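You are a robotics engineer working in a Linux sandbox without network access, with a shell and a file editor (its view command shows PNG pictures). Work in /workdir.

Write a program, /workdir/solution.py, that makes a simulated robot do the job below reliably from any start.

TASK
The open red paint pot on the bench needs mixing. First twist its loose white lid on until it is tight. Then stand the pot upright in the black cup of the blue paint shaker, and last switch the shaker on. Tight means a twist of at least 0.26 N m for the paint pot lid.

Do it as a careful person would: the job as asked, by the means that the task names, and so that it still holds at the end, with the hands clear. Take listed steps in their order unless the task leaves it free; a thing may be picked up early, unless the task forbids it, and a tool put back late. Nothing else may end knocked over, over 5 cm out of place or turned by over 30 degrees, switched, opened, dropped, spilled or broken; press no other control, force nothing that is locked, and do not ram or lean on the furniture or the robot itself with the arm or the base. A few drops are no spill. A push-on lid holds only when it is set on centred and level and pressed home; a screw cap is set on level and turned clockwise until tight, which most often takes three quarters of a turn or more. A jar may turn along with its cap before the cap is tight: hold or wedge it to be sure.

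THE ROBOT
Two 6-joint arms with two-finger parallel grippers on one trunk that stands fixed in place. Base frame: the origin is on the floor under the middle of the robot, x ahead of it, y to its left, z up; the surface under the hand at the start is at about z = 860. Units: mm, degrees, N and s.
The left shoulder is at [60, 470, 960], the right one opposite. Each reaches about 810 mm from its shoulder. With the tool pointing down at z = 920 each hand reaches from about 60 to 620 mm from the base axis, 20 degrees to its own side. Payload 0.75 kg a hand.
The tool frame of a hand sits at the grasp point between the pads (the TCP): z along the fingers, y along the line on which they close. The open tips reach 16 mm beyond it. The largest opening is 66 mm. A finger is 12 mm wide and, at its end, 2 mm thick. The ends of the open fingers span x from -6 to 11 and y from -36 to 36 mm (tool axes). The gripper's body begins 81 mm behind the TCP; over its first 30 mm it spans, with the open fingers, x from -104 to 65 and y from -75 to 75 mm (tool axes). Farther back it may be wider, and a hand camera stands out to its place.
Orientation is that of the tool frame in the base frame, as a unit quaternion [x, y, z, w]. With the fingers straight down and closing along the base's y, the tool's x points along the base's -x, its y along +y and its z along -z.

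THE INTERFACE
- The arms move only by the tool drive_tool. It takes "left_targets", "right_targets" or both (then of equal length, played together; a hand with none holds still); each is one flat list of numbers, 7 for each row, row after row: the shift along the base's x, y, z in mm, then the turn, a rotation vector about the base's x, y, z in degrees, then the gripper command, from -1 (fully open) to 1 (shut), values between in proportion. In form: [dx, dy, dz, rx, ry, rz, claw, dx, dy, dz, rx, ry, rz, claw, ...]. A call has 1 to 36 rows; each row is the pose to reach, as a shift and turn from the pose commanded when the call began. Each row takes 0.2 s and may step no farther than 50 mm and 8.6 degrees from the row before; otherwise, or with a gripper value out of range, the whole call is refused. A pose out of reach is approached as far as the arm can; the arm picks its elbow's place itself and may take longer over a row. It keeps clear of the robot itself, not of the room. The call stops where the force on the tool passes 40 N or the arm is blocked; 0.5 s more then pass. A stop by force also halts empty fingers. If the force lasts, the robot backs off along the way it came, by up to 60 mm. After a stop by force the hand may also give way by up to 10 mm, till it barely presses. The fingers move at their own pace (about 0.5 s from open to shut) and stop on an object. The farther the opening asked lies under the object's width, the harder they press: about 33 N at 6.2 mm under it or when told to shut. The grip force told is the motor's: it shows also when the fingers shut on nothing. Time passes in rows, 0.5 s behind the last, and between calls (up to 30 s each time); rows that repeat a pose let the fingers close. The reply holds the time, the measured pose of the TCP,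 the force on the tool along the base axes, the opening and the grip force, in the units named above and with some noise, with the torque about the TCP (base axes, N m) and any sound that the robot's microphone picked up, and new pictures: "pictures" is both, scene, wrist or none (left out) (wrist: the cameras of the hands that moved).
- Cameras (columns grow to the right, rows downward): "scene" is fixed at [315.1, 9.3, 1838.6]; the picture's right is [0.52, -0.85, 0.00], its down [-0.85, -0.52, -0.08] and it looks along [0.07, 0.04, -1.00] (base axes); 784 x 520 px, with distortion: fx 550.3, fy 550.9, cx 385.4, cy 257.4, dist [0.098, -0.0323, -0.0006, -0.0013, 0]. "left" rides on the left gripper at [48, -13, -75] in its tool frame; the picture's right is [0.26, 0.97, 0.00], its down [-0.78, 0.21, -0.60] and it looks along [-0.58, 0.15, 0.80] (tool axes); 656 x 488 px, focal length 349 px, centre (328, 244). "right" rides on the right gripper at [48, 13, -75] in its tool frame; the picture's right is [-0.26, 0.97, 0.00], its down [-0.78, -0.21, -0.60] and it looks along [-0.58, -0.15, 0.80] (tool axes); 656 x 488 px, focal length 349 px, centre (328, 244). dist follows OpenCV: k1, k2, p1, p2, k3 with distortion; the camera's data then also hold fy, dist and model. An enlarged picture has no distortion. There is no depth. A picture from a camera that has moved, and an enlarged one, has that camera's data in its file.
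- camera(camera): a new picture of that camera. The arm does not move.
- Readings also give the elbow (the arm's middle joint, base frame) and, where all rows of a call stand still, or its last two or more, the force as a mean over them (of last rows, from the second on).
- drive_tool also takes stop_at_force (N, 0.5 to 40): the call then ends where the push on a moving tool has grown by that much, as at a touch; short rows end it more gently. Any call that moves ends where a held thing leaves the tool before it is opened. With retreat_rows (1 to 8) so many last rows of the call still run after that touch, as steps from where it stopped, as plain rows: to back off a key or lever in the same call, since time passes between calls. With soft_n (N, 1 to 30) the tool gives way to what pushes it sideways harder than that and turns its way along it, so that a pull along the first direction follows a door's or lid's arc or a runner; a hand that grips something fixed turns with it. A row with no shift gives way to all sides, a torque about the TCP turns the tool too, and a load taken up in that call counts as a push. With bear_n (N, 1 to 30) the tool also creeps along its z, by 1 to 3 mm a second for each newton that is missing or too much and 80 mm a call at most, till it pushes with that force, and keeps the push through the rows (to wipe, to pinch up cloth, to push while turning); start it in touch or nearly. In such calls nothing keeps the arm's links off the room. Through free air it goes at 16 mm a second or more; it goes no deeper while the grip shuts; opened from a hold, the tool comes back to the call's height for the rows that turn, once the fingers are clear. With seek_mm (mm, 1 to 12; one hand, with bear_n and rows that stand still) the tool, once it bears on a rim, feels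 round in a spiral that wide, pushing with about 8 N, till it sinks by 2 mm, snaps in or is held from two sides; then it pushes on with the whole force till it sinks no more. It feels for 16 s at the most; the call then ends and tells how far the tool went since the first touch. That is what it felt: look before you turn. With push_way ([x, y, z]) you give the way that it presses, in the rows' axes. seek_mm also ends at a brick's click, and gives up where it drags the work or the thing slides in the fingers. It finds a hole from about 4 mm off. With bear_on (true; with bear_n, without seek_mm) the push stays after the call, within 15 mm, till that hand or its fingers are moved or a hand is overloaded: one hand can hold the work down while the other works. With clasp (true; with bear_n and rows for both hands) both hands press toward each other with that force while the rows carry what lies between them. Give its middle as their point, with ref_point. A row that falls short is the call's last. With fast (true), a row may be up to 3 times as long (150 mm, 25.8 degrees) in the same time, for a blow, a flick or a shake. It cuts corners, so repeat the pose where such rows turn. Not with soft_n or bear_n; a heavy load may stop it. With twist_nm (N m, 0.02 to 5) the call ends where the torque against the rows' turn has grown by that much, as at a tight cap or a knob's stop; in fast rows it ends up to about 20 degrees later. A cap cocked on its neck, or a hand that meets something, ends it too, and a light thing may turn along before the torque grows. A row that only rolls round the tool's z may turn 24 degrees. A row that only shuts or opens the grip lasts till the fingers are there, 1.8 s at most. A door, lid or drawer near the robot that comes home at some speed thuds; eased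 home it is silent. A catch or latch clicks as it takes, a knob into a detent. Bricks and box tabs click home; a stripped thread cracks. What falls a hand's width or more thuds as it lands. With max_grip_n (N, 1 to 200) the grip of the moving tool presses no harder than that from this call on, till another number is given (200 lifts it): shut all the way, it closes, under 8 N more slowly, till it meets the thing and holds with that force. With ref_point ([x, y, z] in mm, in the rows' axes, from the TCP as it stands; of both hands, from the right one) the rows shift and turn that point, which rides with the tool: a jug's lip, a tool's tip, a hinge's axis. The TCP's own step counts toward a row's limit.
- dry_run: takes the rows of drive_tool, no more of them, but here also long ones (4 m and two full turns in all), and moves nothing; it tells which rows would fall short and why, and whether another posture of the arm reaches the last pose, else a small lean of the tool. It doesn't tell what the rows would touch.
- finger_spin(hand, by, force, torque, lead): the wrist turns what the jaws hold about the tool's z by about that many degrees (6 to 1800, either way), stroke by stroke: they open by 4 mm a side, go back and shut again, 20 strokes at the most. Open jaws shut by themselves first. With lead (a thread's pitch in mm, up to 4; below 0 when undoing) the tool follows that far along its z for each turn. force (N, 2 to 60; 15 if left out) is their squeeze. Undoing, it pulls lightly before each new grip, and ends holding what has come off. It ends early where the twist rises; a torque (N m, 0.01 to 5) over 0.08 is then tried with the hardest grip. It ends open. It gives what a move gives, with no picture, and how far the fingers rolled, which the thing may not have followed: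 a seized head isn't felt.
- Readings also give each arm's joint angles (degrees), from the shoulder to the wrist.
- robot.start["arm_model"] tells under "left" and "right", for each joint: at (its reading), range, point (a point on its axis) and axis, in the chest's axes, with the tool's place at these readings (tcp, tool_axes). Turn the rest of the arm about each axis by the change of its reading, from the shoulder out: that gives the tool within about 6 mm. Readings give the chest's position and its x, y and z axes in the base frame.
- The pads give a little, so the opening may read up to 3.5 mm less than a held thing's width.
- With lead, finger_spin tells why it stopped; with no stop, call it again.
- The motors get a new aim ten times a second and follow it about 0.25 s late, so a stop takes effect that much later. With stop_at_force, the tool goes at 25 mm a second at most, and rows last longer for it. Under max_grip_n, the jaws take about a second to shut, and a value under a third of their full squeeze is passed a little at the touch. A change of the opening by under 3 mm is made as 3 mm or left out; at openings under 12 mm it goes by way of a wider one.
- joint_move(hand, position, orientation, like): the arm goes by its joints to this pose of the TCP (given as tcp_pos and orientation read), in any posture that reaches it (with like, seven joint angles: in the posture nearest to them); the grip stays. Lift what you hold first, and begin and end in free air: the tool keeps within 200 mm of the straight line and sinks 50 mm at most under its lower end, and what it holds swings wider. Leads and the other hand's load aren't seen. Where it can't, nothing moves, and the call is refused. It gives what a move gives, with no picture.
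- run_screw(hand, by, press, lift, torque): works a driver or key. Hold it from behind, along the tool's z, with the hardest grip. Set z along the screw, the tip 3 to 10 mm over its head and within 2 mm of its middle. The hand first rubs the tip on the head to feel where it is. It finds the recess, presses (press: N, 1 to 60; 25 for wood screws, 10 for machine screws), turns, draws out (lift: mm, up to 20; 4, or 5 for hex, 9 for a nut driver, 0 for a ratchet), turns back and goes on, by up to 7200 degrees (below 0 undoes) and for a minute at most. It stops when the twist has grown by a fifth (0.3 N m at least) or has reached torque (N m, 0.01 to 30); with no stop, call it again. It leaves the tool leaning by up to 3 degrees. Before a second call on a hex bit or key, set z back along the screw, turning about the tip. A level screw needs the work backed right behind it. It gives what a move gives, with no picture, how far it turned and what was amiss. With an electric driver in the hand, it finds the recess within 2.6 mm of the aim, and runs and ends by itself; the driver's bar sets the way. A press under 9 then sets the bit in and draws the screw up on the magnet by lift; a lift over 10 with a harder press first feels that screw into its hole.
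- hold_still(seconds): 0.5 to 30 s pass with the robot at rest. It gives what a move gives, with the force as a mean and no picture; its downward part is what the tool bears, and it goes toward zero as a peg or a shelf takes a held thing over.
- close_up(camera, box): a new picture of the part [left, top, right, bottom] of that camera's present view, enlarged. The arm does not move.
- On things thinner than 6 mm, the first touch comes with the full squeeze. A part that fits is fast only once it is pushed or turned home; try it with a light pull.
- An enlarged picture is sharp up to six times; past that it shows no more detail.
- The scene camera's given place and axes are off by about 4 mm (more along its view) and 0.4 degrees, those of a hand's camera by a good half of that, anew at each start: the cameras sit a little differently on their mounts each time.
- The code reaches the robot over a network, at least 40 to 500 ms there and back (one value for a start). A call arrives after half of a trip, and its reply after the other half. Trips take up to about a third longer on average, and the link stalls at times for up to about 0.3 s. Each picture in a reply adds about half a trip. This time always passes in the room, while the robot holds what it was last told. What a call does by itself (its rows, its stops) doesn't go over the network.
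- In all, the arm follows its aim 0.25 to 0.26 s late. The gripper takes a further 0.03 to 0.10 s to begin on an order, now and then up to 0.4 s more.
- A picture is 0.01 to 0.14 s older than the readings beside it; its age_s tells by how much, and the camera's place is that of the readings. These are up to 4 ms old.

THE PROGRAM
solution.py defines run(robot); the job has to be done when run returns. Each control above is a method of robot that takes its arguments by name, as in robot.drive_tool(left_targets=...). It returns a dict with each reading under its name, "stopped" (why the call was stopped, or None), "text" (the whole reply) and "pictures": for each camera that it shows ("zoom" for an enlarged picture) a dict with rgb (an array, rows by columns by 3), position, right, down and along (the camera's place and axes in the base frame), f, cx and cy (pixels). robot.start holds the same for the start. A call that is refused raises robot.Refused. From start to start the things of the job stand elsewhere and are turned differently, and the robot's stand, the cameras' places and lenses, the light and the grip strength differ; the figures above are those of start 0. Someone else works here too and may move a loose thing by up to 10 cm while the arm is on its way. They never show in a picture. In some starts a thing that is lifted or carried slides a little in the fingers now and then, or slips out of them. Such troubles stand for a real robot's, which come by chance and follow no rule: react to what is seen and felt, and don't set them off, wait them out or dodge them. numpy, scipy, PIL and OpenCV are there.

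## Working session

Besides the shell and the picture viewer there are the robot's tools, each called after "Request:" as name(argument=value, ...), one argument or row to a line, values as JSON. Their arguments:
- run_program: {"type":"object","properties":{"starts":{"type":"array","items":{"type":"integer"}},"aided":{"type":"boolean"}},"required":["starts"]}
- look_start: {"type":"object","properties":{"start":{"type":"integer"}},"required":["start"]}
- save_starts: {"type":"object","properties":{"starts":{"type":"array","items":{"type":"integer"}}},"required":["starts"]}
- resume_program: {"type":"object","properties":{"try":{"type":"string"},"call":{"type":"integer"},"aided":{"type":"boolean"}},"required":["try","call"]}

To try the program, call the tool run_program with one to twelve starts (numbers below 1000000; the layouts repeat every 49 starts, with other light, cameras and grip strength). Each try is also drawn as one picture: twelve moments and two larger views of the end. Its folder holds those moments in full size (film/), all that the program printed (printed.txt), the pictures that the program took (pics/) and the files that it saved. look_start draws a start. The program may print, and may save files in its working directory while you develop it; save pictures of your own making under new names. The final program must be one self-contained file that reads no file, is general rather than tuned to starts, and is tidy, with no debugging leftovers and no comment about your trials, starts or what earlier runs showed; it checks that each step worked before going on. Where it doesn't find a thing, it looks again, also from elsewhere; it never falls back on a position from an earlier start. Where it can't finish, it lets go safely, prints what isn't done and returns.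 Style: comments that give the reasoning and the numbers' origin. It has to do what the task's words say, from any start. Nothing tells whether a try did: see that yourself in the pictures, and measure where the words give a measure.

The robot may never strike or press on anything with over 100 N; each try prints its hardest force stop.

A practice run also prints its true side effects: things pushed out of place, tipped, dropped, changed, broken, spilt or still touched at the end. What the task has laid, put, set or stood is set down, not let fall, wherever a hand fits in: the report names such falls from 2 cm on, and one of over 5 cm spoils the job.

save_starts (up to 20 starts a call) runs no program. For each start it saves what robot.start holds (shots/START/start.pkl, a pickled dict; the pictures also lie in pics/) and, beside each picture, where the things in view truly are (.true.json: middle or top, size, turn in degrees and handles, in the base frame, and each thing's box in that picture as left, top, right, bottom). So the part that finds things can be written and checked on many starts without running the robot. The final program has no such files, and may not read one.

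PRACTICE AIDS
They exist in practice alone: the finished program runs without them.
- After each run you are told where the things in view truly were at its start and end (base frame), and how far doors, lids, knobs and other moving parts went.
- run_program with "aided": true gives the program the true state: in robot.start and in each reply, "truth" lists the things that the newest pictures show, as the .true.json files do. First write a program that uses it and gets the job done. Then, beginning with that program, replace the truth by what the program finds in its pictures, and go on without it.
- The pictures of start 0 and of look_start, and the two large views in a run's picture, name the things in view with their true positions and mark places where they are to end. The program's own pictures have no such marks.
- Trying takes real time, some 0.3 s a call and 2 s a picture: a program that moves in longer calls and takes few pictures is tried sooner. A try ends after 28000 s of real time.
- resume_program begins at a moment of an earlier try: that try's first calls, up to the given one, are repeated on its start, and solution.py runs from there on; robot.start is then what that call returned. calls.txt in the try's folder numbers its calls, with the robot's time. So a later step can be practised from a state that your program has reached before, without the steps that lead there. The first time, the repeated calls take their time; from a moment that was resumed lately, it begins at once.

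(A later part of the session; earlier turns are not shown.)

```bash
cd /workdir && python3 rep.py 037; for s in 14 22 4; do grep -h -A12 "> hold_body" runs/037_start$s/trace.txt | grep -E "look|fit|grip" | head -5; grep -m1 "look.*right" runs/037_start$s/trace.txt; done
```

```text
== 037_start12
SURVEY0 
 PICK15 sink7.3/15 touch-0.2 gl28.3 START_41 {313 dz38 t0} sink4.8/11 {101 dz22 t1} lookl(0.63_4.0)_STALE mouth=0.1 
 TO_MEE63 HOLD_B68 gr28.1 T[.08 .06 .07] REGRIP83 sink-3.5/10 gl28.6 T[.03 .08 .09 .07 .12 .07 .07 .06 .10 .07 .23 .27 .35 .44 .01 -.01 .01] REGRIP120 {210 dz21 t1} sink-1.3/14 gl28.3 T[.48] REGRIP146 sink0.1/9 gl28.8 
 STAND_164 cd-0.6,0. cd0.4,-0.1 fd-0.8,-0.3 sink-1.5/16 SURVEY189 cd-0.1,-0. SWITCH208 gl12.6 ['heard: click'] SURVEY225 
 !! Done: the lid is tight, the pot stands in the cup and the shaker runs.
== 037_start13
SURVEY0 
 PICK15 sink8.6/11 touch-1.6 gl28.2 START_35 {271 dz36 t0} sink4.9/12 {58 dz23 t2} lookl(0.05_5.0)_STALE mouth=0.09 
 TO_MEE58 HOLD_B62 lookr(0.79_2.7)_STALE gr29.4 T[.00 .03 .04] REGRIP77 sink0.5/11 gl28.8 T[.11 .13 .06 .11 .07 .12 .06 .09 .09 .08 .17 .20 .30 .31 .38 .06 .00 .01] REGRIP116 {166 dz21 t2} sink0.2/11 gl28.8 T[.38] REGRIP138 sink-3.3/10 gl28.8 
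 STAND_157 cd-0.9,-0.3 cd-0.1,0. fd-0.4,-0.8 sink-1.4/11 SURVEY176 cd-0.,0.1 SWITCH195 gl12.5 ['heard: click'] SURVEY212 
 !! Done: the lid is tight, the pot stands in the cup and the shaker runs.
== 037_start14
SURVEY0 
 PICK15 sink7.1/12 touch-0.1 gl28.5 START_39 {193 dz37 t0} sink5.1/20 {341 dz22 t1} mouth=0.33 
 TO_MEE69 HOLD_B73 gr29.7 T[-.03 -.00 -.04] REGRIP86 sink-0.7/8 gl28.5 T[.06 .08 .10 .08 .08 .06 .10 .05 .06 .01 .15 .36 .45 .10 .06 .10] REGRIP121 {93 dz21 t0} sink-1.1/12 gl28.2 T[.49] REGRIP143 sink-2.2/7 gl28.5 
 STAND_160 cd-0.4,-0.2 cd-0.1,-1.9 fd-0.9,-0.4 sink-0.6/12 SURVEY182 cd-0.,0.2 SWITCH201 gl11.7 ['heard: click'] SURVEY217 
 !! Done: the lid is tight, the pot stands in the cup and the shaker runs.
== 037_start2
SURVEY0 
 PICK15 sink5.8/13 touch1.4 gl28.3 START_39 {266 dz35 t0} sink5.6/22 {53 dz22 t2} lookl(0.66_3.5)_STALE mouth=0.13 
 TO_MEE70 HOLD_B74 gr29.3 T[.09 .08 .07] REGRIP92 sink-0.2/16 gl28.3 T[.10 .08 .11 .09 .10 .14 .11 .10 .09 .07 .18 .39 .51 .06 .02 .07] REGRIP134 {166 dz21 t1} sink-0.9/12 gl28.6 T[.39] REGRIP157 sink-0.2/10 gl28.3 
 STAND_177 cd-1.,-0.2 cd2.5,-1.3 fd-0.1,-0.7 sink0.0/18 SURVEY204 cd-0.1,0.1 SWITCH223 gl11.5 ['heard: click'] SURVEY242 
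 !! Done: the lid is tight, the pot stands in the cup and the shaker runs.
== 037_start20
SURVEY0 
 PICK15 sink6.2/13 touch0.7 gl28.3 START_39 {97 dz39 t0} sink5.2/23 {246 dz23 t2} lookl(0.55_2.8)_STALE mouth=0.2 
 TO_MEE70 HOLD_B74 gr28.9 T[.04 .10 .04] REGRIP92 settle7 sink0.4/12 gl28.3 T[.02 .04 .14 -.00 .11 .11 .06 .08 .06 .09 .17 .42 .07 .06 .07] REGRIP134 {355 dz21 t1} sink-1.1/12 gl28.3 T[.30 .40 .42] REGRIP160 {358 dz21 t0} sink-0.4/6 gl28.3 
 STAND_176 cd-1.3,0.4 cd1.7,-0.8 fd-0.7,-0.5 sink-1.9/14 SURVEY198 cd-0.1,0.2 SWITCH217 settle7 gl11.2 ['heard: click'] SURVEY238 
 !! Done: the lid is tight, the pot stands in the cup and the shaker runs.
== 037_start22
SURVEY0 
 PICK15 sink7.7/13 touch-0.3 gl28.1 START_38 {61 dz38 t0} sink6.4/11 {207 dz22 t1} lookl(0.61_3.4)_STALE mouth=0.21 
 TO_MEE59 HOLD_B63 gr28.1 T[.04 -.04 .02] REGRIP79 sink-1.0/10 gl28.1 T[.08 .03 .08 .13 .06 .12 .08 .04 .10 .05 .17 .25 .28 .36 .02 .09 .03] REGRIP118 {317 dz21 t1} sink0.4/6 gl28.5 T[.40] REGRIP137 sink-0.4/8 gl28.1 
 STAND_155 cd-0.9,0.6 cd-0.1,-1.7 fd-0.6,-0.3 sink-0.1/21 SURVEY184 cd-0.,0.2 SWITCH203 gl12.5 ['heard: click'] SURVEY218 
 !! Done: the lid is tight, the pot stands in the cup and the shaker runs.
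== 037_start23
SURVEY0 
 PICK15 sink7.9/12 touch-0.6 gl28.4 START_37 {187 dz38 t0} sink5.6/14 {335 dz22 t0} lookl(0.24_4.6)_STALE mouth=0.23 
 TO_MEE60 HOLD_B64 gr28.4 T[.04 .01 .03] REGRIP78 sink-1.2/11 gl28.4 T[.08 .07 .02 .00 .01 .04 .06 .07 .05 .05 .19 .20 .38 .06 .05 .06] REGRIP114 {81 dz21 t1} sink-0.4/9 gl28.4 T[.46] REGRIP134 sink0.0/10 gl28.4 
 STAND_152 cd-0.5,-0. cd-0.,-1.7 fd-0.5,0. sink-0.9/10 SURVEY170 cd0.,0.2 SWITCH189 gl13.0 ['heard: click'] SURVEY208 
 !! Done: the lid is tight, the pot stands in the cup and the shaker runs.
== 037_start4
SURVEY0 
 PICK15 sink7.1/12 touch-0.1 gl28.4 START_38 {191 dz36 t0} sink5.2/22 {338 dz22 t1} lookl(0.53_4.2)_STALE mouth=0.27 
 TO_MEE69 HOLD_B73 lookr(0.60_3.0)_STALE net=0.68 gr28.4 T[-.01 .01 .05] REGRIP89 sink0.1/13 gl28.4 T[.05 .03 .06 .13 .10 .09 .08 .09 .06 .12 .18 .28 .35 .43 .08 .01 .05] REGRIP130 {88 dz21 t2} sink0.2/10 gl28.4 T[.43] REGRIP151 sink-1.6/5 gl28.4 
 STAND_166 cd-0.5,0.3 cd0.1,0.5 fd-1.4,-0.8 sink-3.1/18 SURVEY193 cd-0.,0.1 SWITCH212 gl12.7 ['heard: click'] SURVEY232 
 !! Done: the lid is tight, the pot stands in the cup and the shaker runs.
    look 76 right (0.80 1.6)  at [ 325.7    8.7 1058.1] shift [ 38.7 -30.5  13.6] tilt [  3.8   5.  -10.1] w 66.0
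      fit net_score [ 344.4  136.7 1036.4] d [-0.2  1.3  1.3] 0.81
    look 78 right (0.78 1.5)  at [ 331.2   72.3 1047.8] shift [ 41.6 -31.2  14. ] tilt [ 3.6  5.7 -9.7] w 66.0
      fit net_score [ 345.   137.2 1036.9] d [0.4 1.8 1.8] 0.83
    grip right 29.7 F 32.7 at [ 344.1  131.5 1046.6]
    look 11 right (0.90 0.8)  at [ 287.7  -44.2 1099.3] shift [-12.3  -6.2   6.3] tilt [7.6 7.2 2.3] w 66.0
    look 67 right (0.75 1.8)  at [ 315.    18.2 1062.8] shift [-31.9  20.2 -11.7] tilt [-3.2 -3.5  5.1] w 66.1
      fit net_score [ 341.8  137.8 1036.6] d [ 1.2 -1.7  1.4] 0.72
    look 70 right (0.68 2.0)  at [ 328.8   75.5 1048.1] shift [-34.4  21.1 -11.4] tilt [-3.2 -4.   4.8] w 66.1
      fit net_score [ 341.7  142.2 1034.1] d [ 1.1  2.8 -1.1] 0.71
    grip right 28.1 F 32.6 at [ 339.2  136.5 1047. ]
    look 11 right (0.89 1.0)  at [ 295.4  -28.4 1092.1] shift [-4.1  9.5 -0.2] tilt [-2.1 -4.1  0. ] w 66.1
    look 78 right (0.60 3.0) STALE at [ 320.1   13.9 1073.4] shift [1.6 3.5 2.4] tilt [0.5 2.2 0.9] w 65.9
      fit net_score [ 351.1  137.2 1031. ] d [ 8.4  1.5 -9.5] 0.74
    look 80 right (0.57 2.5)  at [ 329.6   67.7 1051.9] shift [-6.3 -1.5  7.6] tilt [1.  1.9 2.6] w 65.9
      fit net_score [ 338.9  130.1 1040.6] d [-3.8 -5.6  0. ] 0.68
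    grip right 28.4 F 33.2 at [ 342.5  131.9 1054.7]
    look 11 right (0.88 1.0)  at [ 308.9  -41.2 1093.3] shift [ 7.6 -2.8  0.9] tilt [-1.8 -0.5 -4.3] w 65.9
```

Request:
run_program(
  starts=[24,26,28,29,30,32,34,35,36,37,38,39],
  aided=true,
)

```text
start 24: the program did not end by itself; ended at 140 s after 89 calls; force stops 0; side effects: paint is still touched; picture: runs/038_start24/film.png
truly, at the start (base frame, mm): paint pot middle [309.0, 185.0, 882.0], turned 145.0 degrees; paint shaker cup seat top [608.0, -20.0, 930.0], turned -90.0 degrees; paint shaker mode switch middle [530.0, -48.0, 887.0], turned to -0.0 degrees (shut 0.0, open 40.0); unpainted owl figure middle [380.0, 250.0, 894.0], turned -90.0 degrees; paint pot lid middle [430.0, 66.0, 903.0], turned -85.0 degrees; paint pot middle [430.0, 66.0, 882.0], turned -85.0 degrees; paint pot lid middle [450.0, 150.0, 866.0], turned 180.0 degrees; paint pot lid middle [365.0, -24.0, 903.0], turned -60.0 degrees; spray booth fan switch middle [435.0, -545.0, 896.0], turned to -0.0 degrees (shut 0.0, open 40.0); paint pot middle [365.0, -24.0, 882.0], turned -60.0 degrees; ultrasonic cleaner start key middle [546.0, 145.0, 902.0], slid to -0.0 (shut 0.0, open 3.0); sponge middle [350.0, -630.0, 876.0]; plinth middle [370.0, 400.0, 871.0], turned -90.0 degrees; spray booth turntable middle [560.0, -361.0, 880.0], turned to 0.0 degrees (shut 0.0, open 360.0); plinth middle [370.0, 480.0, 871.0], turned -90.0 degrees; cleaner tank middle [665.0, 200.0, 955.0], turned -180.0 degrees
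truly, at the end (base frame, mm): paint pot middle [327.0, 148.0, 1057.0], turned -39.0 degrees; paint shaker cup seat top [608.0, -20.0, 930.0], turned -90.0 degrees; paint shaker mode switch middle [530.0, -48.0, 887.0], turned to -0.0 degrees (shut 0.0, open 40.0); paint pot lid middle [327.0, 148.0, 1080.0], turned -176.0 degrees; unpainted owl figure middle [380.0, 250.0, 894.0], turned -90.0 degrees; paint pot lid middle [430.0, 66.0, 903.0], turned -85.0 degrees; paint pot middle [430.0, 66.0, 882.0], turned -85.0 degrees; paint pot lid middle [365.0, -24.0, 903.0], turned -60.0 degrees; paint pot middle [365.0, -24.0, 882.0], turned -60.0 degrees; ultrasonic cleaner start key middle [546.0, 145.0, 902.0], slid to -0.0 (shut 0.0, open 3.0); plinth middle [370.0, 400.0, 871.0], turned -90.0 degrees; paint shaker cup middle [608.0, -20.0, 933.0], slid to -0.0 (shut 0.0, open 4.0); paint shaker middle [600.0, -20.0, 890.0], turned -90.0 degrees; unpainted cat figure middle [350.0, -170.0, 892.0], turned -80.0 degrees; cleaner tank middle [665.0, 200.0, 955.0], turned -180.0 degrees; ultrasonic cleaner middle [650.0, 200.0, 895.0], turned -90.0 degrees
truly, parts that move: paint shaker mode switch turns from 0 (shut) to 40 (open) degrees: -0 at the start, -0 to -0 on the way, -0 at the end; spray booth fan switch turns from 0 (shut) to 40 (open) degrees: -0 at the start, -0 to -0 on the way, -0 at the end; ultrasonic cleaner start key slides from 0 (shut) to 3 (open) mm: -0 at the start, -0 to -0 on the way, -0 at the end; spray booth turntable turns from 0 (shut) to 360 (open) degrees: 0 at the start, 0 to 0 on the way, 0 at the end; paint shaker cup slides from 0 (shut) to 4 (open) mm: -0 at the start, -0 to -0 on the way, -0 at the end; bench drill quill slides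 from 0 (shut) to 56 (open) mm: 0 at the start, 0 to 0 on the way, 0 at the end; bench drill chuck turns from 0 (shut) to 360 (open) degrees: -0 at the start, -0 to -0 on the way, -0 at the end; bench drill bit slides from 0 (shut) to 14 (open) mm: -0 at the start, -0 to -0 on the way, -0 at the end

start 26: the program ran to its end; ended at 358 s after 235 calls; force stops 0; side effects: none; picture: runs/038_start26/film.png
truly, at the start (base frame, mm): paint pot middle [328.0, 106.0, 882.0], turned 19.0 degrees; paint shaker cup seat top [608.0, -20.0, 930.0], turned -90.0 degrees; paint shaker mode switch middle [530.0, -48.0, 887.0], turned to -0.0 degrees (shut 0.0, open 40.0); paint pot lid middle [365.0, -96.0, 903.0], turned -60.0 degrees; unpainted owl figure middle [380.0, 250.0, 894.0], turned -90.0 degrees; paint pot middle [365.0, -96.0, 882.0], turned -60.0 degrees; unpainted cat figure middle [350.0, -170.0, 892.0], turned -80.0 degrees; paint pot lid middle [430.0, -6.0, 903.0], turned -85.0 degrees; paint pot lid middle [450.0, 150.0, 866.0], turned 180.0 degrees; paint pot middle [430.0, -6.0, 882.0], turned -85.0 degrees; ultrasonic cleaner start key middle [546.0, 145.0, 902.0], slid to -0.0 (shut 0.0, open 3.0); plinth middle [370.0, 400.0, 871.0], turned -90.0 degrees; paint shaker cup middle [608.0, -20.0, 933.0], slid to -0.0 (shut 0.0, open 4.0); paint shaker middle [600.0, -20.0, 890.0], turned -90.0 degrees; cleaner tank middle [665.0, 200.0, 955.0], turned -180.0 degrees; plinth middle [370.0, 480.0, 871.0], turned -90.0 degrees
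truly, at the end (base frame, mm): paint pot middle [605.0, -25.0, 952.0], turned -155.0 degrees; paint shaker cup seat top [607.0, -22.0, 930.0], turned -90.0 degrees; paint shaker mode switch middle [529.0, -47.0, 899.0], turned to 39.9 degrees (shut 0.0, open 40.0); unpainted cat figure middle [350.0, -170.0, 892.0], turned -80.0 degrees; paint pot lid middle [365.0, -96.0, 903.0], turned -60.0 degrees; paint pot middle [365.0, -96.0, 882.0], turned -60.0 degrees; bench drill power switch middle [535.0, 470.0, 1094.0], turned to -0.0 degrees (shut 0.0, open 40.0); paint pot lid middle [430.0, -6.0, 903.0], turned -85.0 degrees; plinth middle [370.0, 480.0, 871.0], turned -90.0 degrees; paint pot middle [430.0, -6.0, 882.0], turned -85.0 degrees; plinth middle [370.0, 400.0, 871.0], turned -90.0 degrees; bench drill quill middle [580.0, 470.0, 1027.0], slid to 0.0 (shut 0.0, open 56.0); filament spool middle [380.0, 635.0, 883.0], turned -40.0 degrees; unpainted owl figure middle [380.0, 250.0, 894.0], turned -90.0 degrees; bench drill chuck middle [580.0, 470.0, 992.0], turned to -0.0 degrees (shut 0.0, open 360.0); paint pot lid middle [605.0, -25.0, 973.0], turned 78.0 degrees
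truly, parts that move: paint shaker mode switch turns from 0 (shut) to 40 (open) degrees: -0 at the start, -0 to 40 on the way, 39.9 at the end; ultrasonic cleaner start key slides from 0 (shut) to 3 (open) mm: -0 at the start, -0 to -0 on the way, -0 at the end; paint shaker cup slides from 0 (shut) to 4 (open) mm: -0 at the start, -0 to 0.1 on the way, -0 at the end; spray booth fan switch turns from 0 (shut) to 40 (open) degrees: -0 at the start, -0 to -0 on the way, -0 at the end; bench drill quill slides from 0 (shut) to 56 (open) mm: 0 at the start, 0 to 0 on the way, 0 at the end; bench drill chuck turns from 0 (shut) to 360 (open) degrees: -0 at the start, -0 to -0 on the way, -0 at the end; spray booth turntable turns from 0 (shut) to 360 (open) degrees: 0 at the start, 0 to 0 on the way, 0 at the end; paint shaker shaft slides from -3 (shut) to 3 (open) mm: 0 at the start, -3 to 1.2 on the way, -1.9 at the end
Done: the lid is tight, the pot stands in the cup and the shaker runs.

start 28: the program ran to its end; ended at 357 s after 256 calls; force stops 0; side effects: none; picture: runs/038_start28/film.png
truly, at the start (base frame, mm): paint pot middle [395.0, 243.0, 882.0], turned -176.0 degrees; paint shaker cup seat top [658.0, 30.0, 930.0], turned -90.0 degrees; paint shaker mode switch middle [580.0, 2.0, 887.0], turned to -0.0 degrees (shut 0.0, open 40.0); unpainted cat figure middle [400.0, -120.0, 892.0], turned -80.0 degrees; paint pot lid middle [415.0, 40.0, 903.0], turned -60.0 degrees; paint pot middle [415.0, 40.0, 882.0], turned -60.0 degrees; unpainted owl figure middle [430.0, 300.0, 894.0], turned -90.0 degrees; bench drill feed lever middle [602.0, 464.0, 1182.0], turned to -0.0 degrees (shut 0.0, open 60.0); paint pot lid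 middle [480.0, 130.0, 903.0], turned -85.0 degrees; paint pot middle [480.0, 130.0, 882.0], turned -85.0 degrees; plinth middle [420.0, 450.0, 871.0], turned -90.0 degrees; paint pot lid middle [500.0, 200.0, 866.0], turned 180.0 degrees; ultrasonic cleaner start key middle [596.0, 195.0, 902.0], slid to -0.0 (shut 0.0, open 3.0); plinth middle [420.0, 530.0, 871.0], turned -90.0 degrees; paint shaker cup middle [658.0, 30.0, 933.0], slid to -0.0 (shut 0.0, open 4.0); bench drill quill middle [630.0, 520.0, 1027.0], slid to 0.0 (shut 0.0, open 56.0)
truly, at the end (base frame, mm): paint pot middle [657.0, 25.0, 952.0], turned -9.0 degrees; paint shaker cup seat top [657.0, 28.0, 930.0], turned -91.0 degrees; paint shaker mode switch middle [578.0, 4.0, 899.0], turned to 39.9 degrees (shut 0.0, open 40.0); unpainted cat figure middle [400.0, -120.0, 892.0], turned -80.0 degrees; paint pot lid middle [415.0, 40.0, 903.0], turned -60.0 degrees; bench drill power switch middle [585.0, 520.0, 1094.0], turned to -0.0 degrees (shut 0.0, open 40.0); bench drill feed lever middle [602.0, 464.0, 1182.0], turned to -0.0 degrees (shut 0.0, open 60.0); plinth middle [420.0, 450.0, 871.0], turned -90.0 degrees; paint pot middle [415.0, 40.0, 882.0], turned -60.0 degrees; plinth middle [420.0, 530.0, 871.0], turned -90.0 degrees; unpainted owl figure middle [430.0, 300.0, 894.0], turned -90.0 degrees; filament spool middle [430.0, 685.0, 883.0], turned -40.0 degrees; bench drill quill middle [630.0, 520.0, 1027.0], slid to 0.0 (shut 0.0, open 56.0); spray booth turntable middle [610.0, -311.0, 880.0], turned to 0.0 degrees (shut 0.0, open 360.0); spray booth fan switch middle [484.0, -495.0, 896.0], turned to -0.0 degrees (shut 0.0, open 40.0); bench drill chuck middle [630.0, 520.0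, 992.0], turned to -0.0 degrees (shut 0.0, open 360.0)
truly, parts that move: paint shaker mode switch turns from 0 (shut) to 40 (open) degrees: -0 at the start, -0 to 40 on the way, 39.9 at the end; bench drill feed lever turns from 0 (shut) to 60 (open) degrees: -0 at the start, -0 to -0 on the way, -0 at the end; ultrasonic cleaner start key slides from 0 (shut) to 3 (open) mm: -0 at the start, -0 to -0 on the way, -0 at the end; paint shaker cup slides from 0 (shut) to 4 (open) mm: -0 at the start, -0 to 0.1 on the way, 0 at the end; bench drill quill slides from 0 (shut) to 56 (open) mm: 0 at the start, 0 to 0 on the way, 0 at the end; spray booth fan switch turns from 0 (shut) to 40 (open) degrees: -0 at the start, -0 to -0 on the way, -0 at the end; bench drill chuck turns from 0 (shut) to 360 (open) degrees: -0 at the start, -0 to -0 on the way, -0 at the end; bench drill bit slides from 0 (shut) to 14 (open) mm: -0 at the start, -0 to -0 on the way, -0 at the end
Done: the lid is tight, the pot stands in the cup and the shaker runs.

start 29: the program ran to its end; ended at 399 s after 231 calls; force stops 0; side effects: none; picture: runs/038_start29/film.png
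truly, at the start (base frame, mm): paint pot middle [307.0, 258.0, 882.0], turned 96.0 degrees; paint shaker cup seat top [608.0, 80.0, 930.0], turned -90.0 degrees; paint shaker mode switch middle [530.0, 52.0, 887.0], turned to -0.0 degrees (shut 0.0, open 40.0); unpainted owl figure middle [380.0, 350.0, 894.0], turned -90.0 degrees; sponge middle [350.0, -530.0, 876.0]; spray booth fan switch middle [435.0, -445.0, 896.0], turned to -0.0 degrees (shut 0.0, open 40.0); paint pot lid middle [393.0, 130.0, 903.0], turned -85.0 degrees; bench drill feed lever middle [551.0, 514.0, 1182.0], turned to -0.0 degrees (shut 0.0, open 60.0); paint pot lid middle [450.0, 250.0, 866.0], turned 180.0 degrees; paint pot middle [393.0, 130.0, 882.0], turned -85.0 degrees; plinth middle [370.0, 500.0, 871.0], turned -90.0 degrees; ultrasonic cleaner start key middle [546.0, 245.0, 902.0], slid to -0.0 (shut 0.0, open 3.0); paint pot lid middle [328.0, 40.0, 903.0], turned -60.0 degrees; paint pot middle [328.0, 40.0, 882.0], turned -60.0 degrees; sanding block middle [540.0, -580.0, 874.0], turned -10.0 degrees; diorama base middle [400.0, -720.0, 866.0], turned -90.0 degrees
truly, at the end (base frame, mm): paint pot middle [607.0, 80.0, 952.0], turned -92.0 degrees; paint shaker cup seat top [608.0, 77.0, 930.0], turned -91.0 degrees; paint shaker mode switch middle [529.0, 53.0, 899.0], turned to 39.8 degrees (shut 0.0, open 40.0); unpainted cat figure middle [350.0, -70.0, 892.0], turned -80.0 degrees; bench drill feed lever middle [551.0, 514.0, 1182.0], turned to -0.0 degrees (shut 0.0, open 60.0); bench drill power switch middle [535.0, 570.0, 1094.0], turned to -0.0 degrees (shut 0.0, open 40.0); paint pot lid middle [328.0, 40.0, 903.0], turned -60.0 degrees; unpainted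 owl figure middle [380.0, 350.0, 894.0], turned -90.0 degrees; plinth middle [370.0, 500.0, 871.0], turned -90.0 degrees; paint pot middle [328.0, 40.0, 882.0], turned -60.0 degrees; plinth middle [370.0, 580.0, 871.0], turned -90.0 degrees; bench drill quill middle [580.0, 570.0, 1027.0], slid to 0.0 (shut 0.0, open 56.0); bench drill chuck middle [580.0, 570.0, 992.0], turned to -0.0 degrees (shut 0.0, open 360.0); paint pot lid middle [393.0, 130.0, 903.0], turned -85.0 degrees; filament spool middle [380.0, 735.0, 883.0], turned -40.0 degrees; sponge middle [350.0, -530.0, 876.0]
truly, parts that move: paint shaker mode switch turns from 0 (shut) to 40 (open) degrees: -0 at the start, -0 to 39.8 on the way, 39.8 at the end; spray booth fan switch turns from 0 (shut) to 40 (open) degrees: -0 at the start, -0 to -0 on the way, -0 at the end; bench drill feed lever turns from 0 (shut) to 60 (open) degrees: -0 at the start, -0 to -0 on the way, -0 at the end; ultrasonic cleaner start key slides from 0 (shut) to 3 (open) mm: -0 at the start, -0 to -0 on the way, -0 at the end; paint shaker cup slides from 0 (shut) to 4 (open) mm: -0 at the start, -0 to 0.1 on the way, 0.1 at the end; spray booth turntable turns from 0 (shut) to 360 (open) degrees: 0 at the start, 0 to 0 on the way, 0 at the end; paint shaker shaft slides from -3 (shut) to 3 (open) mm: 0 at the start, -1.1 to 2.8 on the way, -1.1 at the end; figure bench second top drawer slides from 0 (shut) to 400 (open) mm: 0 at the start, 0 to 0 on the way, 0 at the end
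Done: the lid is tight, the pot stands in the cup and the shaker runs.

start 30: the program ran to its end; ended at 384 s after 233 calls; force stops 0; side effects: none; picture: runs/038_start30/film.png
truly, at the start (base frame, mm): paint pot middle [379.0, 185.0, 882.0], turned -169.0 degrees; paint shaker cup seat top [608.0, 30.0, 930.0], turned -90.0 degrees; paint shaker mode switch middle [530.0, 2.0, 887.0], turned to -0.0 degrees (shut 0.0, open 40.0); paint pot lid middle [365.0, 50.0, 903.0], turned -60.0 degrees; unpainted cat figure middle [350.0, -120.0, 892.0], turned -80.0 degrees; paint pot middle [365.0, 50.0, 882.0], turned -60.0 degrees; unpainted owl figure middle [380.0, 300.0, 894.0], turned -90.0 degrees; paint pot lid middle [430.0, 140.0, 903.0], turned -85.0 degrees; paint pot middle [430.0, 140.0, 882.0], turned -85.0 degrees; paint pot lid middle [450.0, 200.0, 866.0], turned 180.0 degrees; bench drill feed lever middle [552.0, 464.0, 1182.0], turned to -0.0 degrees (shut 0.0, open 60.0); plinth middle [370.0, 450.0, 871.0], turned -90.0 degrees; ultrasonic cleaner start key middle [546.0, 195.0, 902.0], slid to -0.0 (shut 0.0, open 3.0); paint shaker cup middle [608.0, 30.0, 933.0], slid to -0.0 (shut 0.0, open 4.0); paint shaker middle [600.0, 30.0, 890.0], turned -90.0 degrees; plinth middle [370.0, 530.0, 871.0], turned -90.0 degrees
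truly, at the end (base frame, mm): paint pot middle [609.0, 24.0, 952.0], turned -10.0 degrees; paint shaker cup seat top [608.0, 27.0, 930.0], turned -91.0 degrees; paint shaker mode switch middle [529.0, 3.0, 899.0], turned to 39.9 degrees (shut 0.0, open 40.0); unpainted cat figure middle [350.0, -120.0, 892.0], turned -80.0 degrees; bench drill feed lever middle [552.0, 464.0, 1182.0], turned to -0.0 degrees (shut 0.0, open 60.0); bench drill power switch middle [535.0, 520.0, 1094.0], turned to -0.0 degrees (shut 0.0, open 40.0); plinth middle [370.0, 450.0, 871.0], turned -90.0 degrees; paint pot lid middle [365.0, 50.0, 903.0], turned -60.0 degrees; plinth middle [370.0, 530.0, 871.0], turned -90.0 degrees; paint pot middle [365.0, 50.0, 882.0], turned -60.0 degrees; unpainted owl figure middle [380.0, 300.0, 894.0], turned -90.0 degrees; bench drill quill middle [580.0, 520.0, 1027.0], slid to 0.0 (shut 0.0, open 56.0); spray booth turntable middle [560.0, -311.0, 880.0], turned to 0.0 degrees (shut 0.0, open 360.0); bench drill chuck middle [580.0, 520.0, 992.0], turned to -0.0 degrees (shut 0.0, open 360.0); filament spool middle [380.0, 685.0, 883.0], turned -40.0 degrees; spray booth fan switch middle [434.0, -495.0, 896.0], turned to -0.0 degrees (shut 0.0, open 40.0)
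truly, parts that move: paint shaker mode switch turns from 0 (shut) to 40 (open) degrees: -0 at the start, -0 to 40 on the way, 39.9 at the end; bench drill feed lever turns from 0 (shut) to 60 (open) degrees: -0 at the start, -0 to -0 on the way, -0 at the end; ultrasonic cleaner start key slides from 0 (shut) to 3 (open) mm: -0 at the start, -0 to -0 on the way, -0 at the end; paint shaker cup slides from 0 (shut) to 4 (open) mm: -0 at the start, -0 to 0.1 on the way, 0.1 at the end; spray booth fan switch turns from 0 (shut) to 40 (open) degrees: -0 at the start, -0 to -0 on the way, -0 at the end; bench drill quill slides from 0 (shut) to 56 (open) mm: 0 at the start, 0 to 0 on the way, 0 at the end; bench drill chuck turns from 0 (shut) to 360 (open) degrees: -0 at the start, -0 to -0 on the way, -0 at the end; spray booth turntable turns from 0 (shut) to 360 (open) degrees: 0 at the start, 0 to 0 on the way, 0 at the end
Done: the lid is tight, the pot stands in the cup and the shaker runs.

start 32: the program ran to its end; ended at 384 s after 246 calls; force stops 0; side effects: none; picture: runs/038_start32/film.png
truly, at the start (base frame, mm): paint pot middle [334.0, 68.0, 882.0], turned -12.0 degrees; paint shaker cup seat top [608.0, 30.0, 930.0], turned -90.0 degrees; paint shaker mode switch middle [530.0, 2.0, 887.0], turned to -0.0 degrees (shut 0.0, open 40.0); unpainted cat figure middle [350.0, -120.0, 892.0], turned -80.0 degrees; paint pot lid middle [365.0, -176.0, 903.0], turned -60.0 degrees; unpainted owl figure middle [380.0, 300.0, 894.0], turned -90.0 degrees; paint pot lid middle [430.0, -86.0, 903.0], turned -85.0 degrees; paint pot middle [365.0, -176.0, 882.0], turned -60.0 degrees; paint pot middle [430.0, -86.0, 882.0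], turned -85.0 degrees; paint pot lid middle [450.0, 200.0, 866.0], turned 180.0 degrees; ultrasonic cleaner start key middle [546.0, 195.0, 902.0], slid to -0.0 (shut 0.0, open 3.0); paint shaker cup middle [608.0, 30.0, 933.0], slid to -0.0 (shut 0.0, open 4.0); plinth middle [370.0, 450.0, 871.0], turned -90.0 degrees; bench drill feed lever middle [552.0, 464.0, 1182.0], turned to -0.0 degrees (shut 0.0, open 60.0); paint shaker middle [600.0, 30.0, 890.0], turned -90.0 degrees; cleaner tank middle [665.0, 250.0, 955.0], turned 180.0 degrees
truly, at the end (base frame, mm): paint pot middle [606.0, 33.0, 952.0], turned 174.0 degrees; paint shaker cup seat top [608.0, 33.0, 930.0], turned -91.0 degrees; paint shaker mode switch middle [529.0, 3.0, 899.0], turned to 39.9 degrees (shut 0.0, open 40.0); paint pot lid middle [365.0, -176.0, 903.0], turned -60.0 degrees; unpainted cat figure middle [350.0, -120.0, 892.0], turned -80.0 degrees; paint pot middle [365.0, -176.0, 882.0], turned -60.0 degrees; paint pot lid middle [430.0, -86.0, 903.0], turned -85.0 degrees; paint pot middle [430.0, -86.0, 882.0], turned -85.0 degrees; bench drill feed lever middle [552.0, 464.0, 1182.0], turned to -0.0 degrees (shut 0.0, open 60.0); bench drill power switch middle [535.0, 520.0, 1094.0], turned to -0.0 degrees (shut 0.0, open 40.0); plinth middle [370.0, 450.0, 871.0], turned -90.0 degrees; plinth middle [370.0, 530.0, 871.0], turned -90.0 degrees; unpainted owl figure middle [380.0, 300.0, 894.0], turned -90.0 degrees; bench drill quill middle [580.0, 520.0, 1027.0], slid to 0.0 (shut 0.0, open 56.0); bench drill chuck middle [580.0, 520.0, 992.0], turned to -0.0 degrees (shut 0.0, open 360.0); filament spool middle [380.0, 685.0, 883.0], turned -40.0 degrees
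truly, parts that move: paint shaker mode switch turns from 0 (shut) to 40 (open) degrees: -0 at the start, -0 to 40 on the way, 39.9 at the end; ultrasonic cleaner start key slides from 0 (shut) to 3 (open) mm: -0 at the start, -0 to -0 on the way, -0 at the end; paint shaker cup slides from 0 (shut) to 4 (open) mm: -0 at the start, -0 to 0.1 on the way, 0 at the end; bench drill feed lever turns from 0 (shut) to 60 (open) degrees: -0 at the start, -0 to -0 on the way, -0 at the end; bench drill power switch turns from 0 (shut) to 40 (open) degrees: -0 at the start, -0 to -0 on the way, -0 at the end; bench drill quill slides from 0 (shut) to 56 (open) mm: 0 at the start, 0 to 0 on the way, 0 at the end; bench drill chuck turns from 0 (shut) to 360 (open) degrees: -0 at the start, -0 to -0 on the way, -0 at the end; bench drill bit slides from 0 (shut) to 14 (open) mm: -0 at the start, -0 to -0 on the way, -0 at the end
Done: the lid is tight, the pot stands in the cup and the shaker runs.

start 34: the program ran to its end; ended at 288 s after 200 calls; force stops 0; side effects: none; picture: runs/038_start34/film.png
truly, at the start (base frame, mm): paint pot middle [317.0, 255.0, 882.0], turned -40.0 degrees; paint shaker cup seat top [608.0, 30.0, 930.0], turned -90.0 degrees; paint shaker mode switch middle [530.0, 2.0, 887.0], turned to -0.0 degrees (shut 0.0, open 40.0); unpainted owl figure middle [380.0, 300.0, 894.0], turned -90.0 degrees; spray booth fan switch middle [435.0, -495.0, 896.0], turned to -0.0 degrees (shut 0.0, open 40.0); bench drill feed lever middle [551.0, 464.0, 1182.0], turned to -0.0 degrees (shut 0.0, open 60.0); paint pot lid middle [430.0, 125.0, 903.0], turned -85.0 degrees; sponge middle [350.0, -580.0, 876.0]; paint pot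 lid middle [450.0, 200.0, 866.0], turned 180.0 degrees; plinth middle [370.0, 450.0, 871.0], turned -90.0 degrees; paint pot middle [430.0, 125.0, 882.0], turned -85.0 degrees; ultrasonic cleaner start key middle [546.0, 195.0, 902.0], slid to -0.0 (shut 0.0, open 3.0); paint pot lid middle [365.0, 35.0, 903.0], turned -60.0 degrees; paint pot middle [365.0, 35.0, 882.0], turned -60.0 degrees; plinth middle [370.0, 530.0, 871.0], turned -90.0 degrees; bench drill quill middle [580.0, 520.0, 1027.0], slid to 0.0 (shut 0.0, open 56.0)
truly, at the end (base frame, mm): paint pot middle [317.0, 255.0, 882.0], turned -40.0 degrees; paint shaker cup seat top [608.0, 30.0, 930.0], turned -90.0 degrees; paint shaker mode switch middle [530.0, 2.0, 887.0], turned to -0.0 degrees (shut 0.0, open 40.0); unpainted cat figure middle [350.0, -120.0, 892.0], turned -80.0 degrees; bench drill power switch middle [535.0, 520.0, 1094.0], turned to -0.0 degrees (shut 0.0, open 40.0); paint pot lid middle [365.0, 35.0, 903.0], turned -60.0 degrees; plinth middle [370.0, 450.0, 871.0], turned -90.0 degrees; plinth middle [370.0, 530.0, 871.0], turned -90.0 degrees; paint pot middle [365.0, 35.0, 882.0], turned -60.0 degrees; unpainted owl figure middle [380.0, 300.0, 894.0], turned -90.0 degrees; bench drill quill middle [580.0, 520.0, 1027.0], slid to 0.0 (shut 0.0, open 56.0); spray booth turntable middle [560.0, -311.0, 880.0], turned to 0.0 degrees (shut 0.0, open 360.0); bench drill chuck middle [580.0, 520.0, 992.0], turned to -0.0 degrees (shut 0.0, open 360.0); filament spool middle [380.0, 685.0, 883.0], turned -40.0 degrees; paint pot lid middle [430.0, 125.0, 903.0], turned -85.0 degrees; bench drill middle [620.0, 520.0, 1010.0], turned -90.0 degrees
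truly, parts that move: paint shaker mode switch turns from 0 (shut) to 40 (open) degrees: -0 at the start, -0 to -0 on the way, -0 at the end; spray booth fan switch turns from 0 (shut) to 40 (open) degrees: -0 at the start, -0 to -0 on the way, -0 at the end; bench drill feed lever turns from 0 (shut) to 60 (open) degrees: -0 at the start, -0 to -0 on the way, -0 at the end; ultrasonic cleaner start key slides from 0 (shut) to 3 (open) mm: -0 at the start, -0 to -0 on the way, -0 at the end; bench drill quill slides from 0 (shut) to 56 (open) mm: 0 at the start, 0 to 0 on the way, 0 at the end; bench drill chuck turns from 0 (shut) to 360 (open) degrees: -0 at the start, -0 to -0 on the way, -0 at the end; bench drill bit slides from 0 (shut) to 14 (open) mm: -0 at the start, -0 to -0 on the way, -0 at the end; spray booth turntable turns from 0 (shut) to 360 (open) degrees: 0 at the start, 0 to 0 on the way, 0 at the end
Trouble: the lid isn't to be seen where it was expected.
Trouble: the lid isn't to be seen where it was expected.
Trouble: the lid isn't to be seen where it was expected.
Trouble: the lid isn't to be seen where it was expected.
Trouble: the lid isn't to be seen where it was expected.
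Trouble: the lid isn't to be seen where it was expected.
Trouble: the lid isn't to be seen where it was expected.
Trouble: the lid isn't to be seen where it was expected.
Trouble: the lid isn't to be seen where it was expected.
Trouble: the lid isn't to be seen where it was expected.
Trouble: the lid isn't to be seen where it was expected.
Trouble: the lid isn't to be seen where it was expected.
Not done: tightening the lid, standing the pot in the cup, switching on

start 35: the program ran to its end; ended at 403 s after 236 calls; force stops 0; side effects: none; picture: runs/038_start35/film.png
truly, at the start (base frame, mm): paint pot middle [317.0, 188.0, 882.0], turned -134.0 degrees; paint shaker cup seat top [608.0, 30.0, 930.0], turned -90.0 degrees; paint shaker mode switch middle [530.0, 2.0, 887.0], turned to -0.0 degrees (shut 0.0, open 40.0); unpainted owl figure middle [380.0, 300.0, 894.0], turned -90.0 degrees; spray booth fan switch middle [435.0, -495.0, 896.0], turned to -0.0 degrees (shut 0.0, open 40.0); paint pot lid middle [450.0, 200.0, 866.0], turned 180.0 degrees; sponge middle [350.0, -580.0, 876.0]; paint pot lid middle [430.0, 39.0, 903.0], turned -85.0 degrees; paint pot middle [430.0, 39.0, 882.0], turned -85.0 degrees; ultrasonic cleaner start key middle [546.0, 195.0, 902.0], slid to -0.0 (shut 0.0, open 3.0); paint pot lid middle [365.0, -51.0, 903.0], turned -60.0 degrees; plinth middle [370.0, 450.0, 871.0], turned -90.0 degrees; paint pot middle [365.0, -51.0, 882.0], turned -60.0 degrees; bench drill feed lever middle [551.0, 464.0, 1182.0], turned to -0.0 degrees (shut 0.0, open 60.0); bench drill power switch middle [535.0, 520.0, 1094.0], turned to -0.0 degrees (shut 0.0, open 40.0); sanding block middle [540.0, -630.0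, 874.0], turned -10.0 degrees
truly, at the end (base frame, mm): paint pot middle [608.0, 32.0, 952.0], turned 45.0 degrees; paint shaker cup seat top [608.0, 31.0, 930.0], turned -91.0 degrees; paint shaker mode switch middle [529.0, 3.0, 899.0], turned to 39.9 degrees (shut 0.0, open 40.0); unpainted cat figure middle [350.0, -120.0, 892.0], turned -80.0 degrees; paint pot lid middle [365.0, -51.0, 903.0], turned -60.0 degrees; paint pot middle [365.0, -51.0, 882.0], turned -60.0 degrees; bench drill feed lever middle [551.0, 464.0, 1182.0], turned to -0.0 degrees (shut 0.0, open 60.0); bench drill power switch middle [535.0, 520.0, 1094.0], turned to -0.0 degrees (shut 0.0, open 40.0); plinth middle [370.0, 450.0, 871.0], turned -90.0 degrees; plinth middle [370.0, 530.0, 871.0], turned -90.0 degrees; paint pot lid middle [430.0, 39.0, 903.0], turned -85.0 degrees; unpainted owl figure middle [380.0, 300.0, 894.0], turned -90.0 degrees; bench drill quill middle [580.0, 520.0, 1027.0], slid to 0.0 (shut 0.0, open 56.0); paint pot middle [430.0, 39.0, 882.0], turned -85.0 degrees; bench drill chuck middle [580.0, 520.0, 992.0], turned to -0.0 degrees (shut 0.0, open 360.0); filament spool middle [380.0, 685.0, 883.0], turned -40.0 degrees
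truly, parts that move: paint shaker mode switch turns from 0 (shut) to 40 (open) degrees: -0 at the start, -0 to 40 on the way, 39.9 at the end; spray booth fan switch turns from 0 (shut) to 40 (open) degrees: -0 at the start, -0 to -0 on the way, -0 at the end; ultrasonic cleaner start key slides from 0 (shut) to 3 (open) mm: -0 at the start, -0 to -0 on the way, -0 at the end; bench drill feed lever turns from 0 (shut) to 60 (open) degrees: -0 at the start, -0 to -0 on the way, -0 at the end; bench drill power switch turns from 0 (shut) to 40 (open) degrees: -0 at the start, -0 to -0 on the way, -0 at the end; bench drill quill slides from 0 (shut) to 56 (open) mm: 0 at the start, 0 to 0 on the way, 0 at the end; bench drill chuck turns from 0 (shut) to 360 (open) degrees: -0 at the start, -0 to -0 on the way, -0 at the end; spray booth turntable turns from 0 (shut) to 360 (open) degrees: 0 at the start, 0 to 0 on the way, 0 at the end
Done: the lid is tight, the pot stands in the cup and the shaker runs.

start 36: the program ran to its end; ended at 373 s after 229 calls; force stops 0; side effects: none; picture: runs/038_start36/film.png
truly, at the start (base frame, mm): paint pot middle [317.0, 106.0, 882.0], turned -50.0 degrees; paint shaker cup seat top [608.0, 30.0, 930.0], turned -90.0 degrees; paint shaker mode switch middle [530.0, 2.0, 887.0], turned to -0.0 degrees (shut 0.0, open 40.0); paint pot lid middle [315.0, -10.0, 903.0], turned -60.0 degrees; unpainted owl figure middle [380.0, 300.0, 894.0], turned -90.0 degrees; paint pot middle [315.0, -10.0, 882.0], turned -60.0 degrees; unpainted cat figure middle [350.0, -120.0, 892.0], turned -80.0 degrees; paint pot lid middle [380.0, 80.0, 903.0], turned -85.0 degrees; paint pot lid middle [450.0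, 200.0, 866.0], turned 180.0 degrees; paint pot middle [380.0, 80.0, 882.0], turned -85.0 degrees; plinth middle [370.0, 450.0, 871.0], turned -90.0 degrees; ultrasonic cleaner start key middle [546.0, 195.0, 902.0], slid to -0.0 (shut 0.0, open 3.0); plinth middle [370.0, 530.0, 871.0], turned -90.0 degrees; bench drill quill middle [580.0, 520.0, 1027.0], slid to 0.0 (shut 0.0, open 56.0); paint shaker cup middle [608.0, 30.0, 933.0], slid to -0.0 (shut 0.0, open 4.0); bench drill chuck middle [580.0, 520.0, 992.0], turned to -0.0 degrees (shut 0.0, open 360.0)
truly, at the end (base frame, mm): paint pot middle [607.0, 33.0, 952.0], turned 146.0 degrees; paint shaker cup seat top [608.0, 33.0, 930.0], turned -90.0 degrees; paint shaker mode switch middle [529.0, 2.0, 899.0], turned to 39.9 degrees (shut 0.0, open 40.0); unpainted cat figure middle [350.0, -120.0, 892.0], turned -80.0 degrees; paint pot lid middle [315.0, -10.0, 903.0], turned -60.0 degrees; bench drill feed lever middle [551.0, 464.0, 1182.0], turned to -0.0 degrees (shut 0.0, open 60.0); bench drill power switch middle [535.0, 520.0, 1094.0], turned to -0.0 degrees (shut 0.0, open 40.0); paint pot middle [315.0, -10.0, 882.0], turned -60.0 degrees; plinth middle [370.0, 450.0, 871.0], turned -90.0 degrees; plinth middle [370.0, 530.0, 871.0], turned -90.0 degrees; unpainted owl figure middle [380.0, 300.0, 894.0], turned -90.0 degrees; paint pot lid middle [380.0, 80.0, 903.0], turned -85.0 degrees; bench drill quill middle [580.0, 520.0, 1027.0], slid to 0.0 (shut 0.0, open 56.0); paint pot middle [380.0, 80.0, 882.0], turned -85.0 degrees; bench drill chuck middle [580.0, 520.0, 992.0], turned to -0.0 degrees (shut 0.0, open 360.0); spray booth turntable middle [560.0, -311.0, 880.0], turned to 0.0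 degrees (shut 0.0, open 360.0)
truly, parts that move: paint shaker mode switch turns from 0 (shut) to 40 (open) degrees: -0 at the start, -0 to 40 on the way, 39.9 at the end; ultrasonic cleaner start key slides from 0 (shut) to 3 (open) mm: -0 at the start, -0 to -0 on the way, -0 at the end; bench drill quill slides from 0 (shut) to 56 (open) mm: 0 at the start, 0 to 0 on the way, 0 at the end; paint shaker cup slides from 0 (shut) to 4 (open) mm: -0 at the start, -0 to 0.1 on the way, 0 at the end; bench drill chuck turns from 0 (shut) to 360 (open) degrees: -0 at the start, -0 to -0 on the way, -0 at the end; spray booth fan switch turns from 0 (shut) to 40 (open) degrees: -0 at the start, -0 to -0 on the way, -0 at the end; spray booth turntable turns from 0 (shut) to 360 (open) degrees: 0 at the start, 0 to 0 on the way, 0 at the end; paint shaker shaft slides from -3 (shut) to 3 (open) mm: 0 at the start, -3 to 2.3 on the way, -2.7 at the end
Done: the lid is tight, the pot stands in the cup and the shaker runs.

start 37: the program ran to its end; ended at 367 s after 257 calls; force stops 0; side effects: none; picture: runs/038_start37/film.png
truly, at the start (base frame, mm): paint pot middle [371.0, 106.0, 882.0], turned -94.0 degrees; paint shaker cup seat top [608.0, 80.0, 930.0], turned -90.0 degrees; paint shaker mode switch middle [530.0, 52.0, 887.0], turned to -0.0 degrees (shut 0.0, open 40.0); unpainted owl figure middle [380.0, 350.0, 894.0], turned -90.0 degrees; paint pot lid middle [450.0, 250.0, 866.0], turned 180.0 degrees; sponge middle [350.0, -530.0, 876.0]; spray booth fan switch middle [435.0, -445.0, 896.0], turned to -0.0 degrees (shut 0.0, open 40.0); ultrasonic cleaner start key middle [546.0, 245.0, 902.0], slid to -0.0 (shut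 0.0, open 3.0); paint pot lid middle [480.0, 130.0, 903.0], turned -85.0 degrees; plinth middle [370.0, 500.0, 871.0], turned -90.0 degrees; paint pot middle [480.0, 130.0, 882.0], turned -85.0 degrees; bench drill power switch middle [535.0, 570.0, 1094.0], turned to -0.0 degrees (shut 0.0, open 40.0); paint pot lid middle [415.0, 40.0, 903.0], turned -60.0 degrees; paint pot middle [415.0, 40.0, 882.0], turned -60.0 degrees; plinth middle [370.0, 580.0, 871.0], turned -90.0 degrees; cleaner tank middle [665.0, 300.0, 955.0], turned -180.0 degrees
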